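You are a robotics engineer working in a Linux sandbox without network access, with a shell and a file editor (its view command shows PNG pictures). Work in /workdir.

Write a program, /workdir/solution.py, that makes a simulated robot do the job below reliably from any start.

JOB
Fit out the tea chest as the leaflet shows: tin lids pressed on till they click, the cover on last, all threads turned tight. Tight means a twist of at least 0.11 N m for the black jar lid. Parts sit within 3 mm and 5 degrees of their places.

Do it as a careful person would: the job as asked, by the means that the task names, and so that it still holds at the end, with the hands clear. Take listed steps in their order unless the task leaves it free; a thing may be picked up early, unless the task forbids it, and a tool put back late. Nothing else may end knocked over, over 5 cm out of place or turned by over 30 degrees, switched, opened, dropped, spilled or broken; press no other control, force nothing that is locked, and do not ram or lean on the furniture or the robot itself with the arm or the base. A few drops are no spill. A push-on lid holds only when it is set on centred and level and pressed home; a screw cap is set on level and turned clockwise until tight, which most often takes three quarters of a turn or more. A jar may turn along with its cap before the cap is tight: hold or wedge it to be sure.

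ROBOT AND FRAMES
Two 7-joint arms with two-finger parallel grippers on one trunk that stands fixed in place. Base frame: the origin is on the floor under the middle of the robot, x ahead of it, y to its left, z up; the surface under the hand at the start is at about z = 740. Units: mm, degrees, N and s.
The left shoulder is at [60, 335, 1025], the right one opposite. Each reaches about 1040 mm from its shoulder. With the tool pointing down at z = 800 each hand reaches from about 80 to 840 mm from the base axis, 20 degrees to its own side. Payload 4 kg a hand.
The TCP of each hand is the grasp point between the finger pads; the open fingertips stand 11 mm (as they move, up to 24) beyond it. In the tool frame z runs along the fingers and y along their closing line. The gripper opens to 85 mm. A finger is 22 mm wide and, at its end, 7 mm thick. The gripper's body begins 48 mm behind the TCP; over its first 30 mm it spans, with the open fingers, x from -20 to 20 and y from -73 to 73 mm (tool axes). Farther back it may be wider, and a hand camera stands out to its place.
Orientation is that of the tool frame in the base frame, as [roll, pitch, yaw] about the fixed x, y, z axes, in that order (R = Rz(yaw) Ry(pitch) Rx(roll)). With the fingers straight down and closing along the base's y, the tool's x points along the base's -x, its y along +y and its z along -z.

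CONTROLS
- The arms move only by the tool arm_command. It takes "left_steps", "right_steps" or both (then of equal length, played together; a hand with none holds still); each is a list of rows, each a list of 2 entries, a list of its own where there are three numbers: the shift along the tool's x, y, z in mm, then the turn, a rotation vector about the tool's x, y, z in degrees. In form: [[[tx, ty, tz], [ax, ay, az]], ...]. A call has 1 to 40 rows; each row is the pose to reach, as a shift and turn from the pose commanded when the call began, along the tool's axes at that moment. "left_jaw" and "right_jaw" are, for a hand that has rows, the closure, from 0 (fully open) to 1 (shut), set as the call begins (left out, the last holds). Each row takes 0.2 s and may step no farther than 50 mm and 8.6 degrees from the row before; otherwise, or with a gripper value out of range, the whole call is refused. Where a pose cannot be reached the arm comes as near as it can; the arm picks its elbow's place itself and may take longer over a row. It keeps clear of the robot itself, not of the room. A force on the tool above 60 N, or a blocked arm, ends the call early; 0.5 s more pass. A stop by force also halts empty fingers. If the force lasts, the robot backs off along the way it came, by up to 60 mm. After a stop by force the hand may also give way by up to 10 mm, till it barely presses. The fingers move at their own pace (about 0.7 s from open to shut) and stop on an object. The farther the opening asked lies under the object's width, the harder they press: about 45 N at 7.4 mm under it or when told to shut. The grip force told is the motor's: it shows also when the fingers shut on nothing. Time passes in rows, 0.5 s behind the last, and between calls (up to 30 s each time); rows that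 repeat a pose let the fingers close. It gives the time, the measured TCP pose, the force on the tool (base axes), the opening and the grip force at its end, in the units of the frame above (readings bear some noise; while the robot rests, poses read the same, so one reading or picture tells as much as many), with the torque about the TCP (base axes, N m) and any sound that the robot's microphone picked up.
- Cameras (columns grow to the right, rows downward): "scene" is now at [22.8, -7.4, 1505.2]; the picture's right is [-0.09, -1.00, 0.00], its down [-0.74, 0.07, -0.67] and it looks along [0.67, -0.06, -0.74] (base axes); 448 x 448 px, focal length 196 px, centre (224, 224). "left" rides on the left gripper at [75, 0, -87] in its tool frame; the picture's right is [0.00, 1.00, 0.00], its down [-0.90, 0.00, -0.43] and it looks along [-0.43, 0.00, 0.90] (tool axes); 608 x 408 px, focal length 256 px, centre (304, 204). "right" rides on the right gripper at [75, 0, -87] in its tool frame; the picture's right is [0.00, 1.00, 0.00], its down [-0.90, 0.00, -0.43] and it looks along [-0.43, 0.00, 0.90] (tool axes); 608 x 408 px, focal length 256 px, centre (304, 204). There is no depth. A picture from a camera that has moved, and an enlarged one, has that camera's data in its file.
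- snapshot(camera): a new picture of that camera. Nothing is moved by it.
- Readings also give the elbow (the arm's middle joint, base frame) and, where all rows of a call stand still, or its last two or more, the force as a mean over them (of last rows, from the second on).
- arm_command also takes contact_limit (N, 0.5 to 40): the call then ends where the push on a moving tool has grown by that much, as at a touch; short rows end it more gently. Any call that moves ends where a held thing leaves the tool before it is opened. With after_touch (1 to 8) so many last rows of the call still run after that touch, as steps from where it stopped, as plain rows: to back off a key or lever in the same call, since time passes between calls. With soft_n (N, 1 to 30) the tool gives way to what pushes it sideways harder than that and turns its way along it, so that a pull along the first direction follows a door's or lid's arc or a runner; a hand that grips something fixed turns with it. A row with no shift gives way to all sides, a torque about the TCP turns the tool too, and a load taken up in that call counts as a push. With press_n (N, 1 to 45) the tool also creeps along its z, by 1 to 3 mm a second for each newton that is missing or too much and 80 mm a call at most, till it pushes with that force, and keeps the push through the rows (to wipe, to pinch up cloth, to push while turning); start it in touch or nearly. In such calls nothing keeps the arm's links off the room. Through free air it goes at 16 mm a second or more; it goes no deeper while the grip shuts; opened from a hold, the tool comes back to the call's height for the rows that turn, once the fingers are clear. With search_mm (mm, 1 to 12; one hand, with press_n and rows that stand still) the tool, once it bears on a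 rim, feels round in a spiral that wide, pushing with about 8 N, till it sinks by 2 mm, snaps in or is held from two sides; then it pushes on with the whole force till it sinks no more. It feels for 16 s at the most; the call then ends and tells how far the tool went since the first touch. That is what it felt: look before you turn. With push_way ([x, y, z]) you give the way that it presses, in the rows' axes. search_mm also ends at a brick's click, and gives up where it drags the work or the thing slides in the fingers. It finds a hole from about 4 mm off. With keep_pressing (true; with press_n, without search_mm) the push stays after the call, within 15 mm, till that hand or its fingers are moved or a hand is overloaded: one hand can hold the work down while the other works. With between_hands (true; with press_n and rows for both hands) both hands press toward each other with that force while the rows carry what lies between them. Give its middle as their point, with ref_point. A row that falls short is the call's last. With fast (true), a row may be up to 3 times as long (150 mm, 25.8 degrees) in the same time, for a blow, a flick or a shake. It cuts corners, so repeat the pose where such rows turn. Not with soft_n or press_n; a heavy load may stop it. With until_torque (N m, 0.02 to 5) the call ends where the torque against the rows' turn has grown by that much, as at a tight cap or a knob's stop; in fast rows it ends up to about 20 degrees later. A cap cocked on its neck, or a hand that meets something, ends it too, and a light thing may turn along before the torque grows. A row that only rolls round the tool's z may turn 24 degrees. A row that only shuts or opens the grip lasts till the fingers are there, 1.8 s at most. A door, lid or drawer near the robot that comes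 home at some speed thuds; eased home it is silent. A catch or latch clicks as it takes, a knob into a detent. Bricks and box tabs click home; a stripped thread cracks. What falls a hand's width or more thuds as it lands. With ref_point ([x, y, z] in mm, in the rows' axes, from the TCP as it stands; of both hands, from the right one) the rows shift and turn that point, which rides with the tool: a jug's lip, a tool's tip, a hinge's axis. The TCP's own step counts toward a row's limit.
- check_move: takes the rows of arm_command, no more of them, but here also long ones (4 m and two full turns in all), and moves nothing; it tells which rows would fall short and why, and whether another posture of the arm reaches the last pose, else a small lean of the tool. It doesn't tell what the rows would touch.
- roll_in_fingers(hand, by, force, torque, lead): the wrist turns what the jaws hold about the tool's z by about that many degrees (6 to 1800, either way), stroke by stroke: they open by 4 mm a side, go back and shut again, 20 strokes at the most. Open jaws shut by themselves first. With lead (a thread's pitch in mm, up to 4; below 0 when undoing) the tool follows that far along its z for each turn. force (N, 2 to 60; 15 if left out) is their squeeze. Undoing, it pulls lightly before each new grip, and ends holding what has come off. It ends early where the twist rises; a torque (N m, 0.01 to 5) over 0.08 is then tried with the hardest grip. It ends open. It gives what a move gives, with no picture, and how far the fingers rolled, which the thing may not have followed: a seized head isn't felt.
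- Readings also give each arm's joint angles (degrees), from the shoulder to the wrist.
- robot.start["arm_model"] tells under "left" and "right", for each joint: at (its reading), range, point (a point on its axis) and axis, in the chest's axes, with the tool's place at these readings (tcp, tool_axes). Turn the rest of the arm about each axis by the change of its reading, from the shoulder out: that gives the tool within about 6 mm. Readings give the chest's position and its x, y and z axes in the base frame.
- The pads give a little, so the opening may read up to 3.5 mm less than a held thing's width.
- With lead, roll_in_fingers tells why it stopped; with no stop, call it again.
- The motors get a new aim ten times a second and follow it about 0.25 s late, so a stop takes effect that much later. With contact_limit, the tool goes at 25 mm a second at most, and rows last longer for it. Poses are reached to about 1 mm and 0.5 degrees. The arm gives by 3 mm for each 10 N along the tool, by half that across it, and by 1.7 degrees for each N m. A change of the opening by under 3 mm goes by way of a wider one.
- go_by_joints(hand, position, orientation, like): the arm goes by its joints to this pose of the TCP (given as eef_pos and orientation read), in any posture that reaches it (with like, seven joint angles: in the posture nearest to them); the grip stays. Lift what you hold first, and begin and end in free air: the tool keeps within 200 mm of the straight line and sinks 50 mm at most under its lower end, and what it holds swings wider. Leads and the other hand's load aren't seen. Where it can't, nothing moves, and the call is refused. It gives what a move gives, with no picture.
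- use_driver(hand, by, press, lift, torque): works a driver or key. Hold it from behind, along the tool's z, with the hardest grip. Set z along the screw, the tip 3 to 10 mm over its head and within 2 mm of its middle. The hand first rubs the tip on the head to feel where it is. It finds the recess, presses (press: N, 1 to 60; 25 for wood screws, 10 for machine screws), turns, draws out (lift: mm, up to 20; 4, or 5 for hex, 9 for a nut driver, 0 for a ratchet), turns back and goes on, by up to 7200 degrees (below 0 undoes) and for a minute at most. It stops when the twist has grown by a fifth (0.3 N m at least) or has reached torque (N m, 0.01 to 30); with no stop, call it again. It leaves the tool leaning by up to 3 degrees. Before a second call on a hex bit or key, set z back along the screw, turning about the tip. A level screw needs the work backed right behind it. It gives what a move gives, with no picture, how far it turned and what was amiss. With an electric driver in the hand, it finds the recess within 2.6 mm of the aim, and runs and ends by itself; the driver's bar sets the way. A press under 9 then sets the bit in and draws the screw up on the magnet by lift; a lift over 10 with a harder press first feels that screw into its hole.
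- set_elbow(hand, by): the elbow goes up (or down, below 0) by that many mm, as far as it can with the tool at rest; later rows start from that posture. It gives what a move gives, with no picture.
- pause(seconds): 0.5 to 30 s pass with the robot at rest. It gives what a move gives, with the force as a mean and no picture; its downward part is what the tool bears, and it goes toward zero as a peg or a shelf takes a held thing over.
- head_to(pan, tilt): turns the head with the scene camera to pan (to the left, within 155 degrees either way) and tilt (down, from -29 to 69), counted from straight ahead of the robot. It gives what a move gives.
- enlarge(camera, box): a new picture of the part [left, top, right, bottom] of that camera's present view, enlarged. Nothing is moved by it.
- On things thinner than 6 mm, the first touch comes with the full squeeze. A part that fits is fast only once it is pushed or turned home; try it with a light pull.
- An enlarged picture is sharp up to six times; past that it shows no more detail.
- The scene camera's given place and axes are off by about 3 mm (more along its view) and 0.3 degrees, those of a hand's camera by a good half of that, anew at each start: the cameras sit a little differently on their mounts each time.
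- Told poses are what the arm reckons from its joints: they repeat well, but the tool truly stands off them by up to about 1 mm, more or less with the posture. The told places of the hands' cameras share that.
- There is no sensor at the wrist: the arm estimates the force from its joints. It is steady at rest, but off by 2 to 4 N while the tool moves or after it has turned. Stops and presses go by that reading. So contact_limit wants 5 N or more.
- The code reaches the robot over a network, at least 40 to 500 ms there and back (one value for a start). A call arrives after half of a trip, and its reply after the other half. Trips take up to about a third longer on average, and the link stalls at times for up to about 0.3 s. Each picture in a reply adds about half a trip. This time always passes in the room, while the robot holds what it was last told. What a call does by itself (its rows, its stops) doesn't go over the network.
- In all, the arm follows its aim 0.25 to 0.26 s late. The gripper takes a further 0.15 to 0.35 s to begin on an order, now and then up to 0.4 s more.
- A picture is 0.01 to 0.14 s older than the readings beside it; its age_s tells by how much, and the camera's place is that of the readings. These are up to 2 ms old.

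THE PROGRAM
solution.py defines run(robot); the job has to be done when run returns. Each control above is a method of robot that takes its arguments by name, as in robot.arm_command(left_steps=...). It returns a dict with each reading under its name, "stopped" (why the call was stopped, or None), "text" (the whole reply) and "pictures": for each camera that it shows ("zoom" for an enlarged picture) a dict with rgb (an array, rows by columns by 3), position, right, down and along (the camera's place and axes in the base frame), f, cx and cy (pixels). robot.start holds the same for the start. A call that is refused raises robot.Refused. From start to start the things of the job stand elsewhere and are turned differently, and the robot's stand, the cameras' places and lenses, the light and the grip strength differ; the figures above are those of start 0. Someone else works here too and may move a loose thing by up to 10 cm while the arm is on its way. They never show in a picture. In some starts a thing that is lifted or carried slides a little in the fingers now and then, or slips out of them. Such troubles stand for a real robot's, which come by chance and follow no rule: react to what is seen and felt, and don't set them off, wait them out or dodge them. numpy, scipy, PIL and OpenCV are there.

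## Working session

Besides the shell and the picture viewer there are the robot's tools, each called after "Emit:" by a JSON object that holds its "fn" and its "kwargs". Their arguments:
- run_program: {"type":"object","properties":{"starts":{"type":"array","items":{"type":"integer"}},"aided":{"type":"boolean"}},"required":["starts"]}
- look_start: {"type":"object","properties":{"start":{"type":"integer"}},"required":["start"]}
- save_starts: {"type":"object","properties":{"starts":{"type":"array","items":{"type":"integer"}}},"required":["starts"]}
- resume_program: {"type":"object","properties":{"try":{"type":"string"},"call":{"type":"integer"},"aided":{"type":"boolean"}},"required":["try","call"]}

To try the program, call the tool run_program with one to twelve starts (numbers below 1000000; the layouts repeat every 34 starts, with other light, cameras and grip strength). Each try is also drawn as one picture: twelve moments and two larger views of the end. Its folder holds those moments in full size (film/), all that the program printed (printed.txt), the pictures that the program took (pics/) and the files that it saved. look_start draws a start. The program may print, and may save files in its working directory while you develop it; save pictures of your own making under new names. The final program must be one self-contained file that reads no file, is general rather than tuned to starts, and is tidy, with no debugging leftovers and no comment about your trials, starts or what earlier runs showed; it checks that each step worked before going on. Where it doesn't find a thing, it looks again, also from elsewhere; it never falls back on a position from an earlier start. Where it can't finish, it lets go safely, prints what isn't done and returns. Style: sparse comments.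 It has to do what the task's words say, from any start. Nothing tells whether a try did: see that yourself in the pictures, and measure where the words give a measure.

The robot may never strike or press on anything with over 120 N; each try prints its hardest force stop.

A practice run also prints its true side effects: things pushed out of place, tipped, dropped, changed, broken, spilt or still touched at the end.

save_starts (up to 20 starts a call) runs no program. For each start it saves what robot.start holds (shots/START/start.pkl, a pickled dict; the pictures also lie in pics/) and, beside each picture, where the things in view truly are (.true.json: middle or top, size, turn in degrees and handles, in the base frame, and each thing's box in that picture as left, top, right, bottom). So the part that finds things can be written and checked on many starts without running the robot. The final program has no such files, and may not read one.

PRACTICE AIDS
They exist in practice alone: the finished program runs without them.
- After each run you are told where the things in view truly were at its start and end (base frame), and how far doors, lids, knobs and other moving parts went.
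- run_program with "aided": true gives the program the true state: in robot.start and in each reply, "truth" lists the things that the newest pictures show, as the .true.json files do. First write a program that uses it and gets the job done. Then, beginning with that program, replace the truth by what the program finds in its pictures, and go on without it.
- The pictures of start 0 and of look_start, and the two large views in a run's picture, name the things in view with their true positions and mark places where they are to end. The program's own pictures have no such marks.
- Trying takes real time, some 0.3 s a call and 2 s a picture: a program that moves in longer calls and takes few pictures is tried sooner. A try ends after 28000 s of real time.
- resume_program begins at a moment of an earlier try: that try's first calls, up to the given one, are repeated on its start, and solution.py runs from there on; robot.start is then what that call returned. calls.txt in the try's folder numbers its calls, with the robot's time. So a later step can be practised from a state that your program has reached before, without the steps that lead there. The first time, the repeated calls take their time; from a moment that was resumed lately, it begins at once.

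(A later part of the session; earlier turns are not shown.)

View /workdir/tmp/m.png

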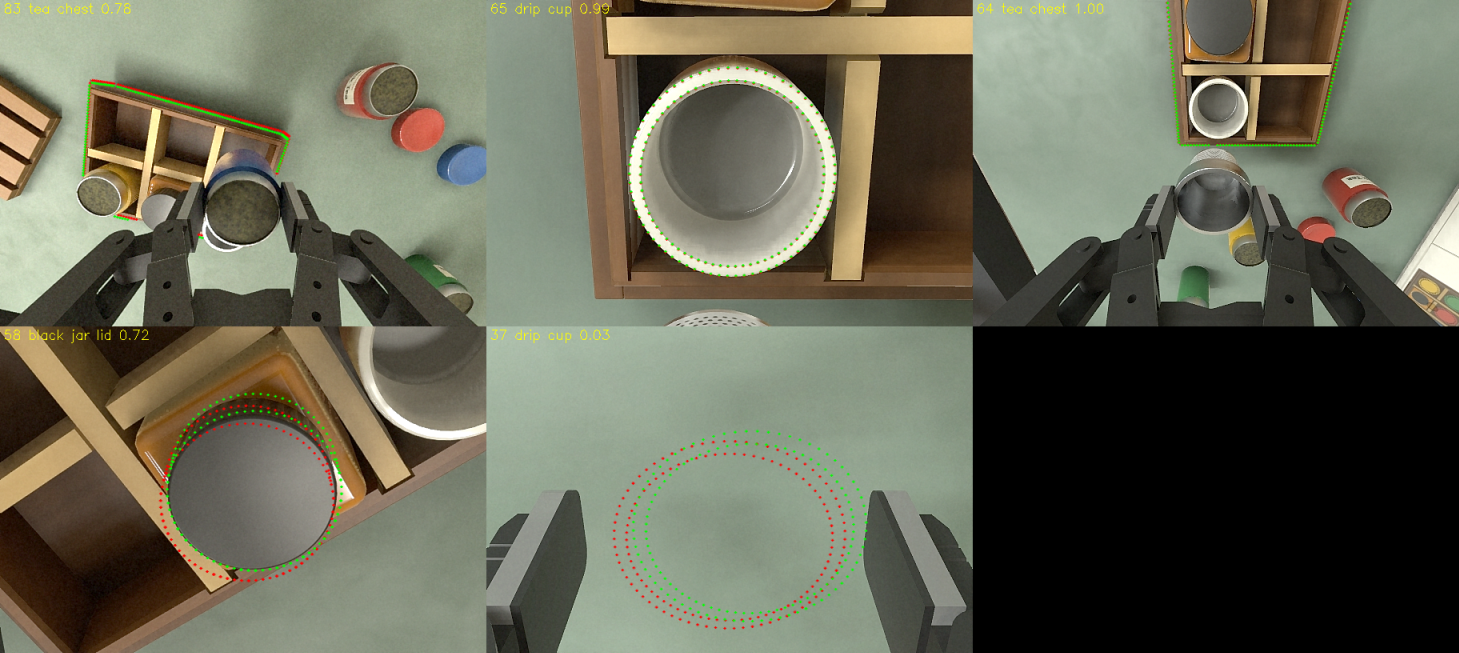

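```bash
cd /workdir && cat build.sh && wc -l src/*.py dev.py && cat src/a_geom.py src/b_parts.py
```

```text
#!/bin/sh
cd /workdir; cat src/*.py > core.py; cat core.py "$@" > solution.py; python3 -m py_compile solution.py && wc -l core.py
  159 src/a_geom.py
  206 src/b_parts.py
  151 src/c_arm.py
  213 src/d_vision.py
  150 src/e_survey.py
   68 src/f_plan.py
  150 src/g_bench.py
  230 src/h_job.py
   89 dev.py
 1416 total
"""Fit out the tea chest as its leaflet shows.

The head camera finds the things roughly. The hand cameras then fit edge models
to each part, on the table and in the fingers, and to the place it goes to.
Lengths are in mm, angles in degrees, poses are 4 x 4 matrices.
"""
import math
from dataclasses import dataclass, replace
from itertools import product

import cv2
import numpy as np
from numpy.linalg import inv, norm
from scipy import ndimage
from scipy.spatial.transform import Rotation

TABLE = 740.0


class Trouble(Exception):
    """A step did not go as expected."""


class Lost(Trouble):
    def __init__(self, thing):
        super().__init__(f'the {thing.name} was not found')
        self.thing = thing


# ---------------------------------------------------------------- geometry

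def wrap(angle, period=360):
    return (angle + period / 2) % period - period / 2


def rigid(rotation, position):
    pose = np.eye(4)
    pose[:3, :3], pose[:3, 3] = rotation, position
    return pose


def frame(x=0.0, y=0.0, z=0.0, yaw=0.0):
    c, s = math.cos(math.radians(yaw)), math.sin(math.radians(yaw))
    return rigid([[c, -s, 0], [s, c, 0], [0, 0, 1]], [x, y, z])


def twist(motion):
    """The pose for a shift and a rotation vector."""
    return rigid(Rotation.from_rotvec(motion[3:], degrees=True).as_matrix(), motion[:3])


def untwist(pose):
    return np.r_[pose[:3, 3], Rotation.from_matrix(pose[:3, :3]).as_rotvec(degrees=True)]


def apply(pose, points):
    return np.asarray(points, float) @ pose[:3, :3].T + pose[:3, 3]


def raised(pose, height):
    return frame(z=height) @ pose


def heading(pose):
    return math.degrees(math.atan2(pose[1, 0] - pose[0, 1], pose[0, 0] + pose[1, 1]))


def bearing(vector):
    return math.degrees(math.atan2(vector[1], vector[0]))


def slant(pose):
    return math.degrees(math.acos(min(1.0, abs(pose[2, 2]))))


def apart(a, b):
    return norm(a[:2, 3] - b[:2, 3])


def unit(vectors):
    return vectors / (norm(vectors, axis=-1, keepdims=True) + 1e-12)


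def grid(*axes):
    return np.stack(np.meshgrid(*axes, indexing='ij'), -1).reshape(-1, len(axes)).astype(float)


def circle(radius, z, count=72):
    angles = np.linspace(0, 2 * np.pi, count, endpoint=False)
    return np.c_[radius * np.cos(angles), radius * np.sin(angles), np.full(count, z)]


def oblong(a, b, z, radius=0.0):
    """The outline of a rectangle with half sides a, b and round corners, anticlockwise."""
    corners = np.array([[1, 1, 0], [-1, 1, 0], [-1, -1, 0], [1, -1, 0]]) * [a - radius, b - radius, 0]
    each = 6 if radius else 1
    return np.repeat(corners, each, 0) + apply(frame(yaw=45 / each), circle(radius, z, 4 * each))


def beads(loop, spacing):
    """Points along a closed polyline, with the direction of travel at each."""
    legs = np.roll(loop, -1, 0) - loop
    points, ways = [], []
    for corner, leg in zip(loop, legs):
        length = norm(leg)
        if length > 0.5:
            count = max(5, int(length / spacing)) if length > 2 * spacing else 1
            points += [corner + leg * (k + 1) / (count + 1) for k in range(count)]
            ways += [leg / length] * count
    return np.array(points), np.array(ways)


@dataclass(frozen=True)
class Block:
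    """An upright prism over a rounded rectangle with half sides a, b."""
    a: float
    b: float
    low: float
    high: float
    radius: float = 0.0
    x: float = 0.0
    y: float = 0.0

    def distance(self, points):
        u = abs(points[..., 0] - self.x) - self.a + self.radius
        v = abs(points[..., 1] - self.y) - self.b + self.radius
        side = np.hypot(u.clip(0), v.clip(0)) + np.maximum(u, v).clip(None, 0) - self.radius
        end = np.maximum(self.low - points[..., 2], points[..., 2] - self.high)
        return np.hypot(side.clip(0), end.clip(0)) + np.maximum(side, end).clip(None, 0)

    def skin(self):
        outline = oblong(self.a, self.b, 0, self.radius)[::2 if self.radius else 1]
        if not self.radius:
            steps = np.linspace(0, 1, 2 + int(max(self.a, self.b) / 15), endpoint=False)
            outline = np.concatenate([outline + (np.roll(outline, 1, 0) - outline) * s for s in steps])
        levels = np.linspace(self.low, self.high, 2 + int((self.high - self.low) / 30))
        return np.concatenate([outline + [self.x, self.y, z] for z in levels])


def drum(radius, low, high):
    return Block(radius, radius, low, high, radius)


def walls(a, b, thickness, high):
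    half = thickness / 2
    return [block for side in (-1, 1) for block in (Block(a, half, 0, high, y=side * (b - half)),
                                                    Block(half, b, 0, high, x=side * (a - half)))]


def distance(bodies, points):
    """How far each point is from the nearest of the bodies, given as (pose, blocks)."""
    least = np.full(points.shape[:-1], 999.0)
    for pose, blocks in bodies:
        local = apply(inv(pose), points)
        for block in blocks:
            least = np.minimum(least, block.distance(local))
    return least


# ---------------------------------------------------------------- the parts
# A part's frame has its origin under its middle; in their places, labels face the chest's -y.

# Ranges of hue, saturation and brightness, with the table's colour taken for white.
PAINTS = {
    'table': ((-200, 200), (-1, .07), (.5, 1.35)),
    'yellow': ((49, 70), (.33, 9), (.15, 9)),
    'blue': ((220, 265), (.22, 9), (.15, 9)),
    'red': ((-10, 14), (.35, 9), (.15, 9)),
    'green': ((118, 165), (.22, 9), (.15, 9)),
    'brass': ((43, 64), (.4, 9), (.2, 9)),
    'honey': ((28, 45), (.62, 9), (.4, 9)),
    'dark wood': ((10, 35), (.36, 9), (0, 1.15)),
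    'glazed wood': ((-20, 35), (.14, 9), (0, 1.15)),
    'pale wood': ((30, 48), (.25, .66), (.65, 9)),
    'tea': ((22, 72), (.11, .42), (.25, .95)),
    'white': ((-75, 25), (.05, .26), (1.05, 9)),
    'grey': ((-85, 20), (.05, .28), (.2, 9)),
    'black': ((-200, 200), (-1, .36), (0, .55)),
}

# How red, green and blue change across an edge, from its outside to its inside.
ANY = (0, 0, 0)
BRIGHTER = (.33, .33, .33)
DARKER = (-.33, -.33, -.33)
REDDER = (1, -.6, -.4)
PALE_WOOD = (.7, .5, -.3)
HONEY = (.5, 0, -1)
HUES = {'yellow': (.7, .5, -.9), 'blue': (-.8, -.2, 1), 'red': REDDER, 'green': (-.8, 1.2, -.4)}


@dataclass(frozen=True, eq=False)
class Patch:
    """Points that show a paint (or, if absent is set, anything else) to an eye that they face."""
    paint: str
    points: np.ndarray
    normals: np.ndarray
    absent: bool = False


def face(paint, *points):
    points = np.concatenate(points)
    return Patch(paint, points, np.tile([0.0, 0, 1], (len(points), 1)))


def wall(paint, *outlines, absent=False):
    points, ways = np.concatenate([beads(outline, 14) for outline in outlines], 1)
    return Patch(paint, points, np.cross(ways, [0, 0, 1]), absent)


def surround(a, b, top, radius=0.0, paint='table', gap=5):
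    below, above = (oblong(a + gap, b + gap, z, radius and radius + gap) for z in (0, top))
    return wall(paint, below, above[::-1], absent=paint != 'table')


def disc(paint, radius, z):
    return face(paint, circle(radius, z, 14), circle(radius / 2, z, 6))


@dataclass(frozen=True, eq=False)
class Label:
    outline: np.ndarray     # of the wall that bears it
    half_angle: float
    heights: tuple          # on the label
    beside: tuple           # heights of bare wall
    step: int               # between the ways that it may face


@dataclass(frozen=True, eq=False)
class Shape:
    blocks: tuple
    patches: tuple
    loops: tuple = ()       # sharp edges, as (closed polyline, contrast)
    hull: tuple = ()        # (points, contrast) of a convex silhouette
    label: Label = None
    period: int = 0         # the turn that leaves its form the same; 0 if any does
    foot: float = 0         # its height over the table before it is fitted
    width: float = 0        # between the fingers
    grip: tuple = (0, 0)    # the band of heights that the pads cover
    sides: tuple = tuple(range(0, 360, 15))
    offsets: tuple = (0,)

    @property
    def skin(self):
        return np.concatenate([block.skin() for block in self.blocks])

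    @property
    def radius(self):
        return norm(self.skin[:, :2], axis=1).max()


def divider_shape(half, tops, offsets):
    board = grid(np.linspace(3 - half, half - 3, 12), [0], (14, 25, 36))
    return Shape((Block(half, 4, 0, 38),),
                 (face('pale wood', board), surround(half, 4, 38, paint='pale wood', gap=3)),
                 loops=tuple((oblong(a, 4, 38) + [x, 0, 0], PALE_WOOD) for x, a in tops),
                 hull=(np.r_[oblong(half, 4, 0), oblong(half, 4, 38)], PALE_WOOD),
                 period=180, foot=8, width=8, grip=(20, 38), sides=(0, 180), offsets=offsets)


def tin_shape(colour):
    body = wall(colour, *(circle(24, z, 18) for z in (5, 12, 18, 46)))
    return Shape((drum(25, 0, 50), drum(22, 50, 61)), (body, disc('tea', 16, 60), surround(25, 25, 58, 25)),
                 loops=((circle(20.25, 61), DARKER),), label=Label(circle(25, 0, 180), 57, (25, 39), (17, 46), 1),
                 width=50, grip=(40, 50))


def lid_shape(colour):
    outline = np.r_[circle(25.5, 0.3), circle(25.5, 13), circle(24.9, 14.4), circle(23.5, 15)]
    patches = disc(colour, 22, 15), wall(colour, circle(24, 3, 18)), surround(25, 25, 15, 25)
    return Shape((drum(25.5, 0, 15),), patches, hull=(outline, HUES[colour]), width=51, grip=(3, 14))


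LEAFLET = Shape(
    (Block(5, 210, 0, 20),),
    (face('white', grid([3], np.linspace(-205, 205, 40), [6]), grid([30], (-206, 206), [52])),
     face('table', grid([-9], np.linspace(-205, 205, 40), [0])),
     face('table', grid([3], (-220, 220), [6]), grid([30], (-220, 220), [52]))))
CHEST = Shape(
    (Block(101, 70, 0, 10), *walls(101, 70, 12, 40), *walls(93.5, 62.5, 4, 48)),
    (wall('dark wood', oblong(100, 69, 5), oblong(100, 69, 35)),
     face('dark wood', beads(oblong(97, 66, 41), 14)[0]), surround(101, 70, 44)),
    hull=(np.r_[oblong(101, 70, 0), oblong(101, 70, 40), oblong(95, 64, 46), oblong(93.7, 62.7, 48)], REDDER),
    label=Label(oblong(101, 70, 0), 26, (14, 27), (5, 35), 180), period=180)
LONG_DIVIDER = divider_shape(92, ((-64.3, 27.7), (0, 25.3), (64.3, 27.7)), (0,))
SHORT_DIVIDER = divider_shape(61, ((0, 61),), (-21, 21))
JAR = Shape(
    (Block(25, 25, 0, 49, 4), drum(18, 49, 61)),
    (wall('honey', *(oblong(23, 23, z) for z in (3, 9, 40, 46))), disc('honey', 10, 58), surround(25, 25, 52)),
    loops=((circle(15.5, 61), HONEY),),
    hull=(np.concatenate([oblong(20.1 + r, 20.1 + r, z, r) for r, rise in ((4.5, 4.5), (4.1, 2.6), (2.9, 1))
                          for z in (rise, 49 - rise)]), (.7, 0, -.7)),
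    label=Label(oblong(25, 25, 0), 34, (16, 32), (8, 41), 90),
    period=90, width=50, grip=(40, 49), sides=(0, 90, 180, 270))
JAR_MOUTH = replace(JAR, hull=(), period=0)
CAP = Shape(
    (drum(22, 0, 14),), (disc('black', 19, 14), wall('black', circle(21, 3, 18)), surround(23, 23, 14, 23)),
    loops=((circle(21.8, 13.8), ANY),), hull=(np.r_[circle(22, 0), circle(21.8, 13.8)], ANY),
    width=44, grip=(4, 14))
CUP = Shape(
    (drum(25, 0, 50),),
    (wall('grey', *(circle(23, z, 18) for z in (8, 25))), face('white', circle(22, 48, 18)),
     wall('white', circle(24, 42, 18)), surround(25, 25, 50, 25)),
    loops=((circle(22.1, 50), DARKER), (circle(24.8, 49.8), BRIGHTER)), width=50, grip=(40, 50))
STRAINER = Shape(
    (drum(20, 0, 33), drum(24.5, 33, 45)),
    (wall('grey', *(circle(19, z, 18) for z in (8, 20, 32))), disc('grey', 20, 45), surround(24, 24, 45, 24)),
    loops=((circle(21.45, 45), ANY), (circle(24.3, 45), ANY)), width=49, grip=(35, 45))
COVER = Shape(
    (*walls(101, 70, 5, 42), drum(11, 40, 69)),
    (disc('brass', 6, 66), wall('dark wood', oblong(100, 69, 5), oblong(100, 69, 34)),
     face('glazed wood', beads(oblong(98, 67, 36), 14)[0]), surround(101, 70, 42)),
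    loops=((circle(10.5, 68.6), (.6, .4, -.6)),), hull=(np.r_[oblong(101, 70, 0), oblong(101, 70, 40)], REDDER),
    period=180, width=22, grip=(50, 69))

FLOOR, RIM, PITCH = 10, 48, 62


@dataclass(eq=False)
class Thing:
    name: str
    shape: Shape
    base: 'Thing' = None        # what it is put into or onto
    seat: np.ndarray = None     # its final pose in the frame of its base
    entry: float = 0            # how far over its seat it first can touch
    fixing: str = None
    play: float = 0             # how far over its seat it rests till it is fixed
    pose: np.ndarray = None
    reading: object = None      # of its label, till the pose has been turned to agree with it
    placed: bool = False

    @property
    def body(self):
        return self.pose, self.shape.blocks

    @property
    def home(self):
        return self.base.pose @ self.seat


def kit():
    """The chest and its parts, in the leaflet's order."""
    def cell(column, row):
        return frame(column * PITCH, row * PITCH / 2, FLOOR)

    chest = Thing('tea chest', CHEST)
    depth = RIM - FLOOR
    jar = Thing('honey jar', JAR, chest, cell(0, -1), depth)
    cup = Thing('drip cup', CUP, chest, cell(1, -1), depth)
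    cells = {'yellow': cell(-1, -1), 'blue': cell(1, 1), 'red': cell(0, 1), 'green': cell(-1, 1)}
    tins = {colour: Thing(f'{colour} tin', tin_shape(colour), chest, seat, depth) for colour, seat in cells.items()}
    return chest, [
        Thing('long divider', LONG_DIVIDER, chest, frame(z=FLOOR), depth),
        Thing('left short divider', SHORT_DIVIDER, chest, frame(-PITCH / 2, 0, FLOOR, 90), depth),
        Thing('right short divider', SHORT_DIVIDER, chest, frame(PITCH / 2, 0, FLOOR, 90), depth),
        jar,
        cup,
        Thing('black jar lid', CAP, jar, frame(z=49), 12, 'screw', 4.7),
        Thing('strainer', STRAINER, cup, frame(z=18), 32),
        *tins.values(),
        *(Thing(f'{colour} lid', lid_shape(colour), tin, frame(z=50), 11, 'press', 4)
          for colour, tin in tins.items()),
        Thing('cover', COVER, chest, frame(z=40), 8),
    ]
```

```bash
cd /workdir && cat src/c_arm.py src/d_vision.py
```

```text
# ---------------------------------------------------------------- the arms

DOWN = np.diag([-1.0, 1, -1, 1])
UPPER_ARM, FOREARM, HAND = 420.0, 313.0, 309.5
REACH = 722.0
FULL_OPENING = 85.0


def fingertip(opening):
    """How far the fingertips stand beyond the TCP."""
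    return float(np.interp(opening, [0, 20, 40, 50, 60, 72, 85], [24.3, 24.1, 22.5, 20.9, 18.7, 15.5, 11]))


def gripper(opening):
    """The hand as blocks in the tool frame."""
    tip, half = fingertip(opening), opening / 2
    blocks = [Block(20, max(half + 31, 62), -80, -48), drum(44, -330, -80), Block(22, 48, -130, -90, x=78)]
    for side in (-1, 1):
        blocks += [Block(11, 3.6, tip - 38, tip, y=side * (half + 3.6)),
                   Block(9, 5, tip - 40, tip - 8, y=side * (half + 7)),
                   Block(15, 7.5, tip - 52, tip - 37, y=side * (half + 7.5)),
                   Block(20, 19, tip - 75, tip - 47, y=side * max(half + 14, 24))]
    return blocks


def hand_skin(opening):
    return np.concatenate([block.skin() for block in gripper(opening)])


def tool_pose(yaw, lean=0.0):
    """The fingers pointing down, leaning about their closing line."""
    return frame(yaw=yaw) @ twist([0, 0, 0, 0, lean, 0]) @ DOWN


def wrist(pose):
    return pose[:3, 3] - HAND * pose[:3, 2]


def sweep(start, goal, turn, shares):
    """Poses on the way between two, the wrist going straight while the hand turns about the upright."""
    yaw = heading(start @ DOWN)
    leans = [untwist(frame(yaw=-y) @ pose @ DOWN) for y, pose in ((yaw, start), (yaw + turn, goal))]
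    poses = []
    for s in shares:
        pose = frame(yaw=yaw + s * turn) @ twist(leans[0] + s * (leans[1] - leans[0])) @ DOWN
        pose[:3, 3] = wrist(start) + s * (wrist(goal) - wrist(start)) + HAND * pose[:3, 2]
        poses.append(pose)
    return poses


class Arm:
    def __init__(self, robot, side):
        self.robot, self.side = robot, side
        self.sign = 1 if side == 'left' else -1
        self.shoulder = np.array([60.0, 333.0 * self.sign, 1025.0])
        self.reply = robot.start
        self.aim = self.pose

    def read(self, name):
        return np.array(self.reply[f'{self.side}_{name}'], float)

    @property
    def pose(self):
        rotation = Rotation.from_euler('xyz', self.read('orientation'), degrees=True)
        return rigid(rotation.as_matrix(), self.read('eef_pos'))

    @property
    def opening(self):
        return float(self.read('width'))

    @property
    def roll(self):
        return -self.sign * self.read('joint angles')[6]

    @property
    def rest(self):
        """A pose out of the other arm's way and of the head's view."""
        return frame(330, 480 * self.sign, 1090) @ tool_pose(180 + 28 * self.sign + np.clip(self.roll, -130, 130))

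    def posture(self, pose):
        """With the elbow up: the wrist's distance from the shoulder, its bend and its roll."""
        line = wrist(pose) - self.shoulder
        stretch = norm(line)
        line /= stretch
        span = min(stretch, UPPER_ARM + FOREARM)
        cos = min(1.0, max(-1.0, (FOREARM ** 2 + span ** 2 - UPPER_ARM ** 2) / (2 * FOREARM * span)))
        forearm = cos * line - math.sqrt(1 - cos ** 2) * unit([0, 0, 1] - line[2] * line)
        x, y, z = forearm @ pose[:3, :3]
        return stretch, math.degrees(math.acos(min(1.0, z))), math.degrees(math.atan2(y, x))

    def strain(self, pose):
        """A cost for coming near the arm's limits; infinite beyond them."""
        stretch, bend, roll = self.posture(pose)
        if not (290 < stretch < REACH and 14 < bend < 112 and abs(roll) < 166):
            return math.inf
        return max(0, stretch - 690) / 4 + max(0, abs(roll) - 135) / 6 + max(0, 30 - bend, bend - 100) / 3

    def winding(self, pose, roll=None):
        """The hand's yaw, counted so that the last joint can turn from any one value to any other."""
        if roll is None:
            roll = self.posture(pose)[2]
        about = bearing(wrist(pose) - self.shoulder) + 180 + roll
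        return about + wrap(heading(pose @ DOWN) - about)

    def turn_to(self, goal):
        return self.winding(goal) - self.winding(self.aim, self.roll)

    def play(self, poses, opening=None, **options):
        """Command a run of poses. Returns whether it ran to its end."""
        if opening is not None:
            options[f'{self.side}_jaw'] = float(np.clip(1 - opening / FULL_OPENING, 0, 1))
        for first in range(0, len(poses), 40):
            batch = poses[first:first + 40]
            steps = [untwist(inv(self.aim) @ pose).reshape(2, 3).tolist() for pose in batch]
            self.reply = self.robot.arm_command(**{f'{self.side}_steps': steps}, **options)
            self.aim = batch[-1]
            cut_short = self.reply['stopped'] or 'out of reach' in self.reply['text']
            if cut_short or 'press_n' in options:
                self.aim = self.pose
            if cut_short:
                return False
        return True

    def glide(self, legs, step=42.0, dwell=0, **options):
        """Go through the (pose, rough turn) legs, easing in and out of each."""
        poses, start = [], self.aim
        for goal, turn in legs:
            turn += wrap(heading(goal @ DOWN) - heading(start @ DOWN) - turn)
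            probe = sweep(start, goal, turn, np.linspace(0, 1, 9))
            moves = np.array([untwist(inv(a) @ b) for a, b in zip(probe, probe[1:])])
            rows = 8 * max(norm(moves[:, :3], axis=1).max() / step, norm(moves[:, 3:], axis=1).max() / 8.2)
            pace = np.r_[.3, .7, np.ones(max(0, math.ceil(rows - 2))), .7, .3] if rows > .4 else np.ones(1)
            poses += sweep(start, goal, turn, np.cumsum(pace) / pace.sum())
            start = goal
        return self.play(poses + poses[-1:] * dwell, **options)

    def reach_for(self, goal, **options):
        return self.glide([(goal, 0)], **options)

    def move(self, goal, **options):
        if not self.reach_for(goal, **options):
            raise Trouble(f'the {self.side} arm did not get through')

    def lower(self, depth, force, step=4.0):
        """Go straight down till something is felt. Returns whether it was."""
        return not self.reach_for(raised(self.aim, -depth), step=step, contact_limit=force)

    def jaws(self, opening):
        self.play([self.aim], opening)


# ---------------------------------------------------------------- pictures and edge models

MOUNT = rigid(np.array([[0, 1, 0], [-.90259, 0, -.43051], [-.43051, 0, .90259]]).T, [75, 0, -87])


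def camera_pose(picture):
    left, _, right = np.linalg.svd(np.array([picture[axis] for axis in ('right', 'down', 'along')], float).T)
    return rigid(left @ right, picture['position'])


def sample(image, pixels):
    return cv2.remap(image, np.float32(pixels), None, cv2.INTER_LINEAR, borderMode=cv2.BORDER_REPLICATE)


class View:
    """A picture, its camera's pose and, for a hand camera, the hand that shows in it."""

    def __init__(self, picture, pose=None, tool=None, opening=0.0):
        self.rgb = np.float32(picture['rgb'])
        self.pose = camera_pose(picture) if pose is None else pose
        self.eye = self.pose[:3, 3]
        self.focal = picture['f']
        self.centre = np.array([picture['cx'], picture['cy']]) - 0.5
        self.tool = tool
        self.hand = [] if tool is None else [(tool, gripper(opening)[3:] + [Block(24, 40, -80, -46)])]

    def project(self, points):
        local = (points - self.eye) @ self.pose[:3, :3]
        return self.centre + self.focal * local[..., :2] / local[..., 2:].clip(1)

    def colours(self, pixels):
        return sample(self.rgb, pixels)

    def frames(self, points):
        pixels = self.project(points)
        return ((pixels > 2) & (pixels < np.array(self.rgb.shape[1::-1]) - 3)).all(-1)

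    def sees(self, points, bodies=()):
        rays = points[:, None] + unit(self.eye - points)[:, None] * np.arange(4, 190, 3.0)[:, None]
        return self.frames(points) & (distance(bodies, rays).min(1) > 1.5) & (distance(self.hand, rays).min(1) > 0.2)


def edge_model(shape, eye):
    """The edges that show from an eye given in the shape's frame: points, directions, contrasts."""
    loops = list(shape.loops)
    if shape.hull:
        points, contrast = shape.hull
        flat = (points - eye)[:, :2] / (eye - points)[:, 2:]
        loops.append((points[cv2.convexHull(np.float32(flat * 1000), returnPoints=False).ravel()], contrast))
    parts = []
    for loop, contrast in loops:
        points, ways = beads(loop, 3.0)
        parts.append(np.stack([points, ways, np.tile(contrast, (len(points), 1))]))
    return np.concatenate(parts, 1)


class Edges:
    """The edge strength in a picture, on lines across the edges of a model."""

    def __init__(self, view, points, ways, contrasts, reach):
        self.view, self.points = view, points
        self.pixels = view.project(points)
        along = unit(view.project(points + 0.1 * ways) - self.pixels)
        self.normals = np.c_[-along[:, 1], along[:, 0]]
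        self.scale = view.focal / ((points - view.eye) @ view.pose[:3, 2])
        pixel = 1 / np.median(self.scale)
        self.step = max(0.5 * pixel, 0.12)
        self.count = int(reach / self.step) + 2
        offsets = np.arange(-self.count - 6, self.count + 7) * self.step
        lines = self.pixels[:, None] + (self.normals * self.scale[:, None])[:, None] * offsets[:, None]
        profile = 12 + np.mean([view.colours(lines + k * along[:, None]) for k in range(-2, 3)], 0)
        level = ndimage.gaussian_filter1d(profile, 2.5 / self.step, axis=1, mode='nearest')
        drop = (-5 * ndimage.gaussian_filter1d(profile, 2, axis=1, order=1) / level)[:, 6:-6]
        self.strength = np.where(contrasts.any(1)[:, None], (drop * contrasts[:, None]).sum(2),
                                 0.6 * norm(drop, axis=2)).clip(0)

    def slopes(self, pivot):
        """How far each edge moves outward for each of the six motions of the pivot frame."""
        moved = [self.view.project(apply(pivot @ twist(0.1 * axis) @ inv(pivot), self.points)) for axis in np.eye(6)]
        return 10 * ((np.array(moved) - self.pixels) * self.normals).sum(2).T / self.scale[:, None]

    def support(self, shifts):
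        """The share of the model that lies on edges, for each row of outward shifts."""
        votes = ndimage.maximum_filter1d(self.strength / (self.strength + 0.12), 1 + 2 * int(0.5 / self.step), 1)
        cells = np.rint(shifts / self.step + self.count).astype(int).clip(0, 2 * self.count)
        return votes[np.arange(len(votes)), cells].mean(1)

    def nearest(self, spread):
        """The offset and the strength of the best edge close to each point."""
        offsets = np.arange(-self.count, self.count + 1) * self.step
        strength = self.strength
        peaks = (strength[:, 1:-1] >= strength[:, :-2]) & (strength[:, 1:-1] >= strength[:, 2:])
        best = 1 + (peaks * strength[:, 1:-1] / (1 + (offsets[1:-1] / spread) ** 2)).argmax(1)
        rows = np.arange(len(best))
        before, peak, after = (strength[rows, best + k] for k in (-1, 0, 1))
        fraction = (0.5 * (after - before) / (2 * peak - before - after + 1e-9)).clip(-1, 1)
        return offsets[best] + fraction * self.step, peak * peaks[rows, best - 1]


@dataclass
class Match:
    pose: np.ndarray
    share: float = 0.0      # of the edge points in sight that lie on an edge
    count: int = 0          # edge points in sight

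    def __bool__(self):
        return bool(self.share > 0.55 and self.count >= 20)


def align(view, model, pose, pivot, search, doubt, bodies=()):
    """Move a model onto the edges in a view.

    The motions are those of the pivot frame: search gives the range to be tried
    for each of the six, doubt how far each may plausibly be off.
    """
    def place(motion):
        return pivot @ twist(motion) @ inv(pivot) @ pose

    def in_sight(at):
        parts = model(apply(inv(at), view.eye))
        return parts[:, view.sees(apply(at, parts[0]), bodies)]

    def edges(at, parts, reach):
        return Edges(view, apply(at, parts[0]), parts[1] @ at[:3, :3].T, parts[2], reach)

    parts = in_sight(pose)
    if parts.shape[1] < 12:
        return Match(pose)
    slopes = edges(pose, parts, 1).slopes(pivot)
    spans = abs(slopes).max(0) * search
    trials = grid(*(np.linspace(-r, r, 1 + 2 * math.ceil(span)) for r, span in zip(search, spans)))
    wide = edges(pose, parts, (abs(slopes) @ search).max() + 1)
    votes = np.concatenate([wide.support(batch @ slopes.T) for batch in np.array_split(trials, 1 + len(trials) // 4000)])
    motion = trials[np.argmax(votes - 0.01 * norm(trials / np.maximum(search, 1), axis=1))]

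    parts = in_sight(place(motion))
    if parts.shape[1] < 12:
        return Match(pose)
    stiffness = np.diag(1 / np.maximum(doubt, 1e-3) ** 2)
    grain = max(1.0, wide.step / 0.3)
    for spread in grain * np.array([1.0, 0.6, 0.4, 0.3]):
        near = edges(place(motion), parts, 2.5 * spread)
        offsets, strength = near.nearest(2 * spread)
        slopes, change = near.slopes(pivot), np.zeros(6)
        for _ in range(4):
            misfit = offsets - slopes @ change
            weights = 6 * strength / (strength + 0.12) / (1 + (misfit / (0.6 * spread)) ** 2) ** 2
            change = np.linalg.solve(slopes.T * weights @ slopes + stiffness,
                                     slopes.T * weights @ offsets - stiffness @ motion)
        motion = motion + change
    hits = (abs(offsets - slopes @ change) < 0.5 * grain) & (strength > 0.05)
    return Match(place(motion), hits.mean(), len(hits))


def match_standing(view, shape, pose, reach, turn=0.0, bodies=(), rise=0.0):
    """Find an upright thing within reach and turn of a pose."""
    turn = turn if shape.period else 0
    return align(view, lambda eye: edge_model(shape, eye), pose, pose, np.array([reach, reach, 0, 0, 0, turn]),
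                 np.array([reach, reach, rise, 0, 0, turn]), bodies)


def finger_edges(opening):
    rows = []
    for side in (-1, 1):
        inner, outer = side * opening / 2, side * (opening / 2 + 6.8)
        rows += [([-10.6, inner, z], [0, 0, side]) for z in np.linspace(-22, 5, 14)]
        rows += [([x, inner, 11], [side, 0, 0]) for x in np.linspace(-7, 7, 10)]
        rows += [([11, outer, z], [0, 0, side]) for z in np.linspace(0, 7, 6)]
        rows += [([11, inner + side * y, 8], [0, 1, 0]) for y in np.linspace(1.9, 5.4, 6)]
    return np.array([(point, way, ANY) for point, way in rows], float).transpose(1, 0, 2)


class HandCamera:
    """Gives views that are true to the arm's readings; the open fingers show how the camera sits."""

    def __init__(self, arm):
        self.arm = arm
        picture = arm.robot.start['pictures'][arm.side]
        self.lens = picture
        self.offset = arm.pose[:3, 3] - (camera_pose(picture) @ inv(MOUNT))[:3, 3]
        self.mount, self.trust = MOUNT, 0.0
        self.calibrate(picture)

    def calibrate(self, picture):
        found = align(View(picture, MOUNT), lambda eye: finger_edges(85.2), np.eye(4), MOUNT,
                      np.array([5, 5, 9, 0, 0, 0]), np.array([3, 3, 5, 0, 0, 0]))
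        if found and found.share > self.trust - 0.05:
            self.mount, self.trust = inv(found.pose) @ MOUNT, found.share

    def look(self, points=None):
        """A view, enlarged on the points if any are given."""
        arm = self.arm
        box = None if points is None else box_round(View(self.lens, arm.pose @ self.mount), points, 3.5)
        picture = take(arm.robot, arm.side, box)
        tool = frame(*self.offset) @ camera_pose(picture) @ inv(MOUNT)
        return View(picture, tool @ self.mount, tool, arm.opening)


def box_round(view, points, zoom):
    """The part of a picture that holds the points, enlarged by zoom at the most."""
    size = np.array(view.rgb.shape[1::-1])
    pixels = view.project(points).clip(0, size)
    half = size / 2 * np.clip((np.ptp(pixels, axis=0) / size).max(), 1 / zoom, 1)
    middle = ((pixels.min(0) + pixels.max(0)) / 2).clip(half, size - half)
    return None if half[0] > 0.42 * size[0] else [int(v) for v in np.r_[middle - half, middle + half]]


def take(robot, camera, box=None):
    if box is None:
        return robot.snapshot(camera=camera)['pictures'][camera]
    return robot.enlarge(camera=camera, box=box)['pictures']['zoom']
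```

```bash
cd /workdir && cat src/e_survey.py src/f_plan.py
```

```text
# ---------------------------------------------------------------- finding things by their colours

SPOTS = grid(range(260, 1070, 6), range(-780, 780, 6), [TABLE]).reshape(135, 260, 3)


def panorama(robot):
    """The table as the head sees it, pieced together from enlarged pictures."""
    whole = View(take(robot, 'scene'))
    size = len(whole.rgb)
    pixels = whole.project(grid((280, 1120), (-760, 760), (TABLE, TABLE + 70))).clip(0, size)
    side = int(np.ptp(pixels[:, 0]) / 3)
    rows = min(3, math.ceil(np.ptp(pixels[:, 1]) / side))
    left, top = int(pixels[:, 0].min()), int(min(pixels[:, 1].min(), size - rows * side))
    tiles = [[take(robot, 'scene', [x, y, x + side, y + side]) for x in range(left, left + 3 * side, side)]
             for y in range(top, top + rows * side, side)]
    return View(dict(tiles[0][0], rgb=np.vstack([np.hstack([tile['rgb'] for tile in row]) for row in tiles])))


def table_colour(view, rgb):
    """The table's colour all over a view, as a smooth fit."""
    size = np.array(rgb.shape[1::-1])

    def terms(pixels):
        u, v = (pixels / size - 0.5).T
        return np.stack([u * 0 + 1, u, v, u * u, u * v, v * v], 1)

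    points = grid(range(300, 960, 14), range(-540, 540, 14), [TABLE])
    points = points[view.frames(points)]
    pixels = view.project(points[view.sees(points)])
    logs = np.log(sample(rgb, pixels[None])[0])
    fit = np.median(logs, 0)
    for limit in (0.12, 0.08, 0.06, 0.05):
        off = logs - fit
        bare = (np.ptp(off, axis=1) < limit) & (abs(off.mean(1)) < 4 * limit)
        rows = terms(pixels[bare])
        weights = np.linalg.solve(rows.T @ rows + np.diag([1e-6, .1, .1, .1, .1, .1]), rows.T @ logs[bare])
        fit = terms(pixels) @ weights
    coarse = terms(grid(np.arange(.5, 16), np.arange(.5, 16))[:, ::-1] / 16 * size) @ weights
    return cv2.resize(np.float32(np.exp(coarse)).reshape(16, 16, 3), tuple(size))


def within(values, limits, softness):
    return (0.5 + np.minimum(values - limits[0], limits[1] - values) / softness).clip(0, 1)


class Survey:
    """Finds things in a view by laying their patches of paint over it."""

    def __init__(self, view):
        self.view = view
        rgb = cv2.GaussianBlur(view.rgb, (0, 0), 0.9) + 2
        red, green, blue = cv2.split(rgb / table_colour(view, rgb))
        brightness = (red + green + blue) / 3
        saturation = np.hypot(red - green, green - blue) / brightness
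        hue = np.degrees(np.arctan2(green - blue, red - green))
        self.maps = {}
        for paint, (hues, saturations, brightnesses) in PAINTS.items():
            middle = sum(hues) / 2
            self.maps[paint] = cv2.GaussianBlur(
                within(middle + wrap(hue - middle), hues, 5) * within(brightness, brightnesses, 0.3 * brightness)
                * within(saturation, saturations, 0.03 + 0.2 * saturation), (0, 0), 1)

    def explain(self, points):
        """Leave the outline round the points out of further searches."""
        outline = cv2.convexHull(np.int32(self.view.project(points)))
        for paint, image in self.maps.items():
            cv2.fillConvexPoly(image, outline, 0.7 if paint == 'table' else 0.15)

    def rate(self, shape, places):
        """How well the shape fits at each (x, y, yaw), from 0 to 1."""
        rating = np.ones(len(places))
        for yaw in np.unique(places[:, 2]):
            rows = places[:, 2] == yaw
            pose = frame(z=TABLE + shape.foot, yaw=yaw)
            for patch in shape.patches:
                points = apply(pose, patch.points) + (places[rows] * [1, 1, 0])[:, None]
                facing = ((self.view.eye - points) * (patch.normals @ pose[:3, :3].T)).sum(2) > 0
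                shown = abs(patch.absent - sample(self.maps[patch.paint], self.view.project(points)))
                rating[rows] *= (shown * facing * self.view.frames(points)).sum(1) / facing.sum(1).clip(1)
        return np.sqrt(rating)

    def share(self, paint, height, width):
        """How much of a paint shows round each of the spots."""
        points = SPOTS + [0, 0, height]
        shown = sample(self.maps[paint], self.view.project(points)) * self.view.frames(points)
        return ndimage.uniform_filter(shown, math.ceil(width / 6), mode='nearest')

    def table_top(self):
        """Which of the spots lie on the table."""
        bare = self.share('table', 0, 40) > 0.7
        beyond = np.logical_or.accumulate
        inside = beyond(bare, 0) & beyond(bare, 1) & beyond(bare[:, ::-1], 1)[:, ::-1]
        return ndimage.binary_erosion(inside, iterations=2)

    def find(self, shape, area):
        """The pose in an area where a shape fits best, and how well it does."""
        first = shape.patches[0]
        share = self.share(first.paint, shape.foot + first.points[:, 2].mean(), np.ptp(first.points[:, 0]))
        spots = SPOTS[area & (share > 0.12)][:, :2]
        if not len(spots):
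            return None, 0.0
        places = np.concatenate([np.c_[spots, np.full(len(spots), yaw)] for yaw in range(0, shape.period or 1, 9)])
        near = grid(*[np.linspace(-4, 4, 7)] * 2, np.linspace(-6, 6, 9) if shape.period else [0])
        places = (places[np.argsort(-self.rate(shape, places))[:6], None] + near).reshape(-1, 3)
        rating = self.rate(shape, places)
        best = places[rating.argmax()]
        x, y, yaw = places[(rating >= 0.98 * rating.max()) & (norm(places - best, axis=1) < 8)].mean(0)
        return frame(x, y, TABLE + shape.foot, yaw), rating.max()


class LabelReading:
    """Gathers from several views which way a label faces, as a turn from its thing's -y."""

    def __init__(self, label):
        points, ways = beads(label.outline, 1.5)
        self.columns = points[:, None] + np.outer(label.heights + label.beside, [0, 0, 1])
        self.normals = np.cross(ways, [0, 0, 1])
        self.turns = np.arange(0, 360, label.step)
        angles = np.degrees(np.arctan2(points[:, 0], -points[:, 1]))
        self.covers = abs(wrap(angles - self.turns[:, None])) < label.half_angle
        self.votes = np.zeros(len(self.turns))

    def add(self, view, pose, bodies, weight=1.0):
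        columns, normals = apply(pose, self.columns), self.normals @ pose[:3, :3].T
        sight = view.eye - columns[:, 0]
        seen = ((unit(sight) * normals).sum(1) > 0.15) & ((unit(sight * [1, 1, 0]) * normals).sum(1) > 0.35)
        for points in columns.transpose(1, 0, 2):
            seen &= view.sees(points, bodies)
        logs = np.log(8 + sample(cv2.GaussianBlur(view.rgb, (0, 0), 0.8), view.project(columns)))
        contrast = (logs[:, :2].mean(1) - logs[:, 2:].mean(1)).max(1)
        self.votes += self.covers @ (weight * seen * ((contrast - 0.35) / 0.2).clip(-1, 1))

    @property
    def likely(self):
        return self.votes > self.votes.max() - 1.5

    @property
    def way(self):
        best = self.turns[self.votes.argmax()]
        return best + (wrap(self.turns[self.likely] - best).mean() if self.sure else 0)

    @property
    def sure(self):
        return abs(wrap(self.turns[self.likely] - self.turns[self.votes.argmax()])).max() < 7

    def worth(self, direction):
        """How much a look from a direction in the thing's frame would tell."""
        return self.covers[self.likely].var(0) @ (self.normals @ direction).clip(0) ** 3


# ---------------------------------------------------------------- planning

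CRUISE = TABLE + 125        # of an empty hand's TCP
CARRY = TABLE + 88          # of a carried thing's underside
LEANS = (0, 5, 10, 15, 20, 25, 30, 35, 40, 46, 52)
ROOM, RELEASE = 14, 6       # how much wider than a part the fingers go to take it and to leave it


@dataclass
class Plan:
    cost: float = math.inf
    arm: Arm = None
    grasp: np.ndarray = None    # the tool in the part's frame
    turn: float = 0.0           # of the part from the pose asked for, where that makes no difference


def grasp_pose(shape, side, lean, offset=0):
    low, high = shape.grip
    angle = math.radians(abs(lean))
    beyond = ((high - low) / 2 - 9 * math.sin(angle)) / math.cos(angle)
    return frame(offset, 0, (low + high) / 2) @ tool_pose(side, lean) @ frame(z=beyond - fingertip(shape.width))


def over(tool):
    return raised(tool, max(0, CRUISE - tool[2, 3]))


def aside(tool, way):
    """The pose shifted level toward its camera's side."""
    return frame(*way * unit(tool[:2, 0])) @ tool


class Planner:
    """Chooses grasps that an arm can reach and that keep the hand clear of what stands round."""

    def __init__(self, arms, shape):
        self.arms, self.shape = arms, shape

    def coster(self, place, room, bodies):
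        skin = hand_skin(self.shape.width + room)
        near = [body for body in bodies if distance([body], place[:3, 3]) < 260]

        def cost(arm, tool):
            strain = max(arm.strain(tool), arm.strain(over(raised(tool, CARRY - place[2, 3]))))
            if strain == math.inf:
                return strain
            points = apply(tool, skin)
            gap = distance(near, points).min()
            return strain + 40 / gap if gap > 0.8 and points[:, 2].min() > TABLE + 1 else math.inf
        return cost

    def best(self, start, bodies, goal, neighbours, turns, room=ROOM):
        taking, leaving = self.coster(start, room, bodies), self.coster(goal, RELEASE, neighbours)
        best = Plan()
        for size, sign, side, offset, arm in product(LEANS, (1, -1), self.shape.sides, self.shape.offsets, self.arms):
            if size >= best.cost or (size, sign) == (0, -1):
                continue
            grasp = grasp_pose(self.shape, side, sign * size, offset)
            first = start @ grasp
            outlay = size + taking(arm, first) + abs(arm.turn_to(first)) / 60 + min(4, apart(arm.aim, start) / 100)
            for turn in turns if outlay < best.cost else ():
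                last = goal @ frame(yaw=turn) @ grasp
                cost = outlay + abs(arm.winding(last) - arm.winding(first)) / 60
                if cost < best.cost:
                    best = min(best, Plan(cost + leaving(arm, last), arm, grasp, turn), key=lambda plan: plan.cost)
        return best
```

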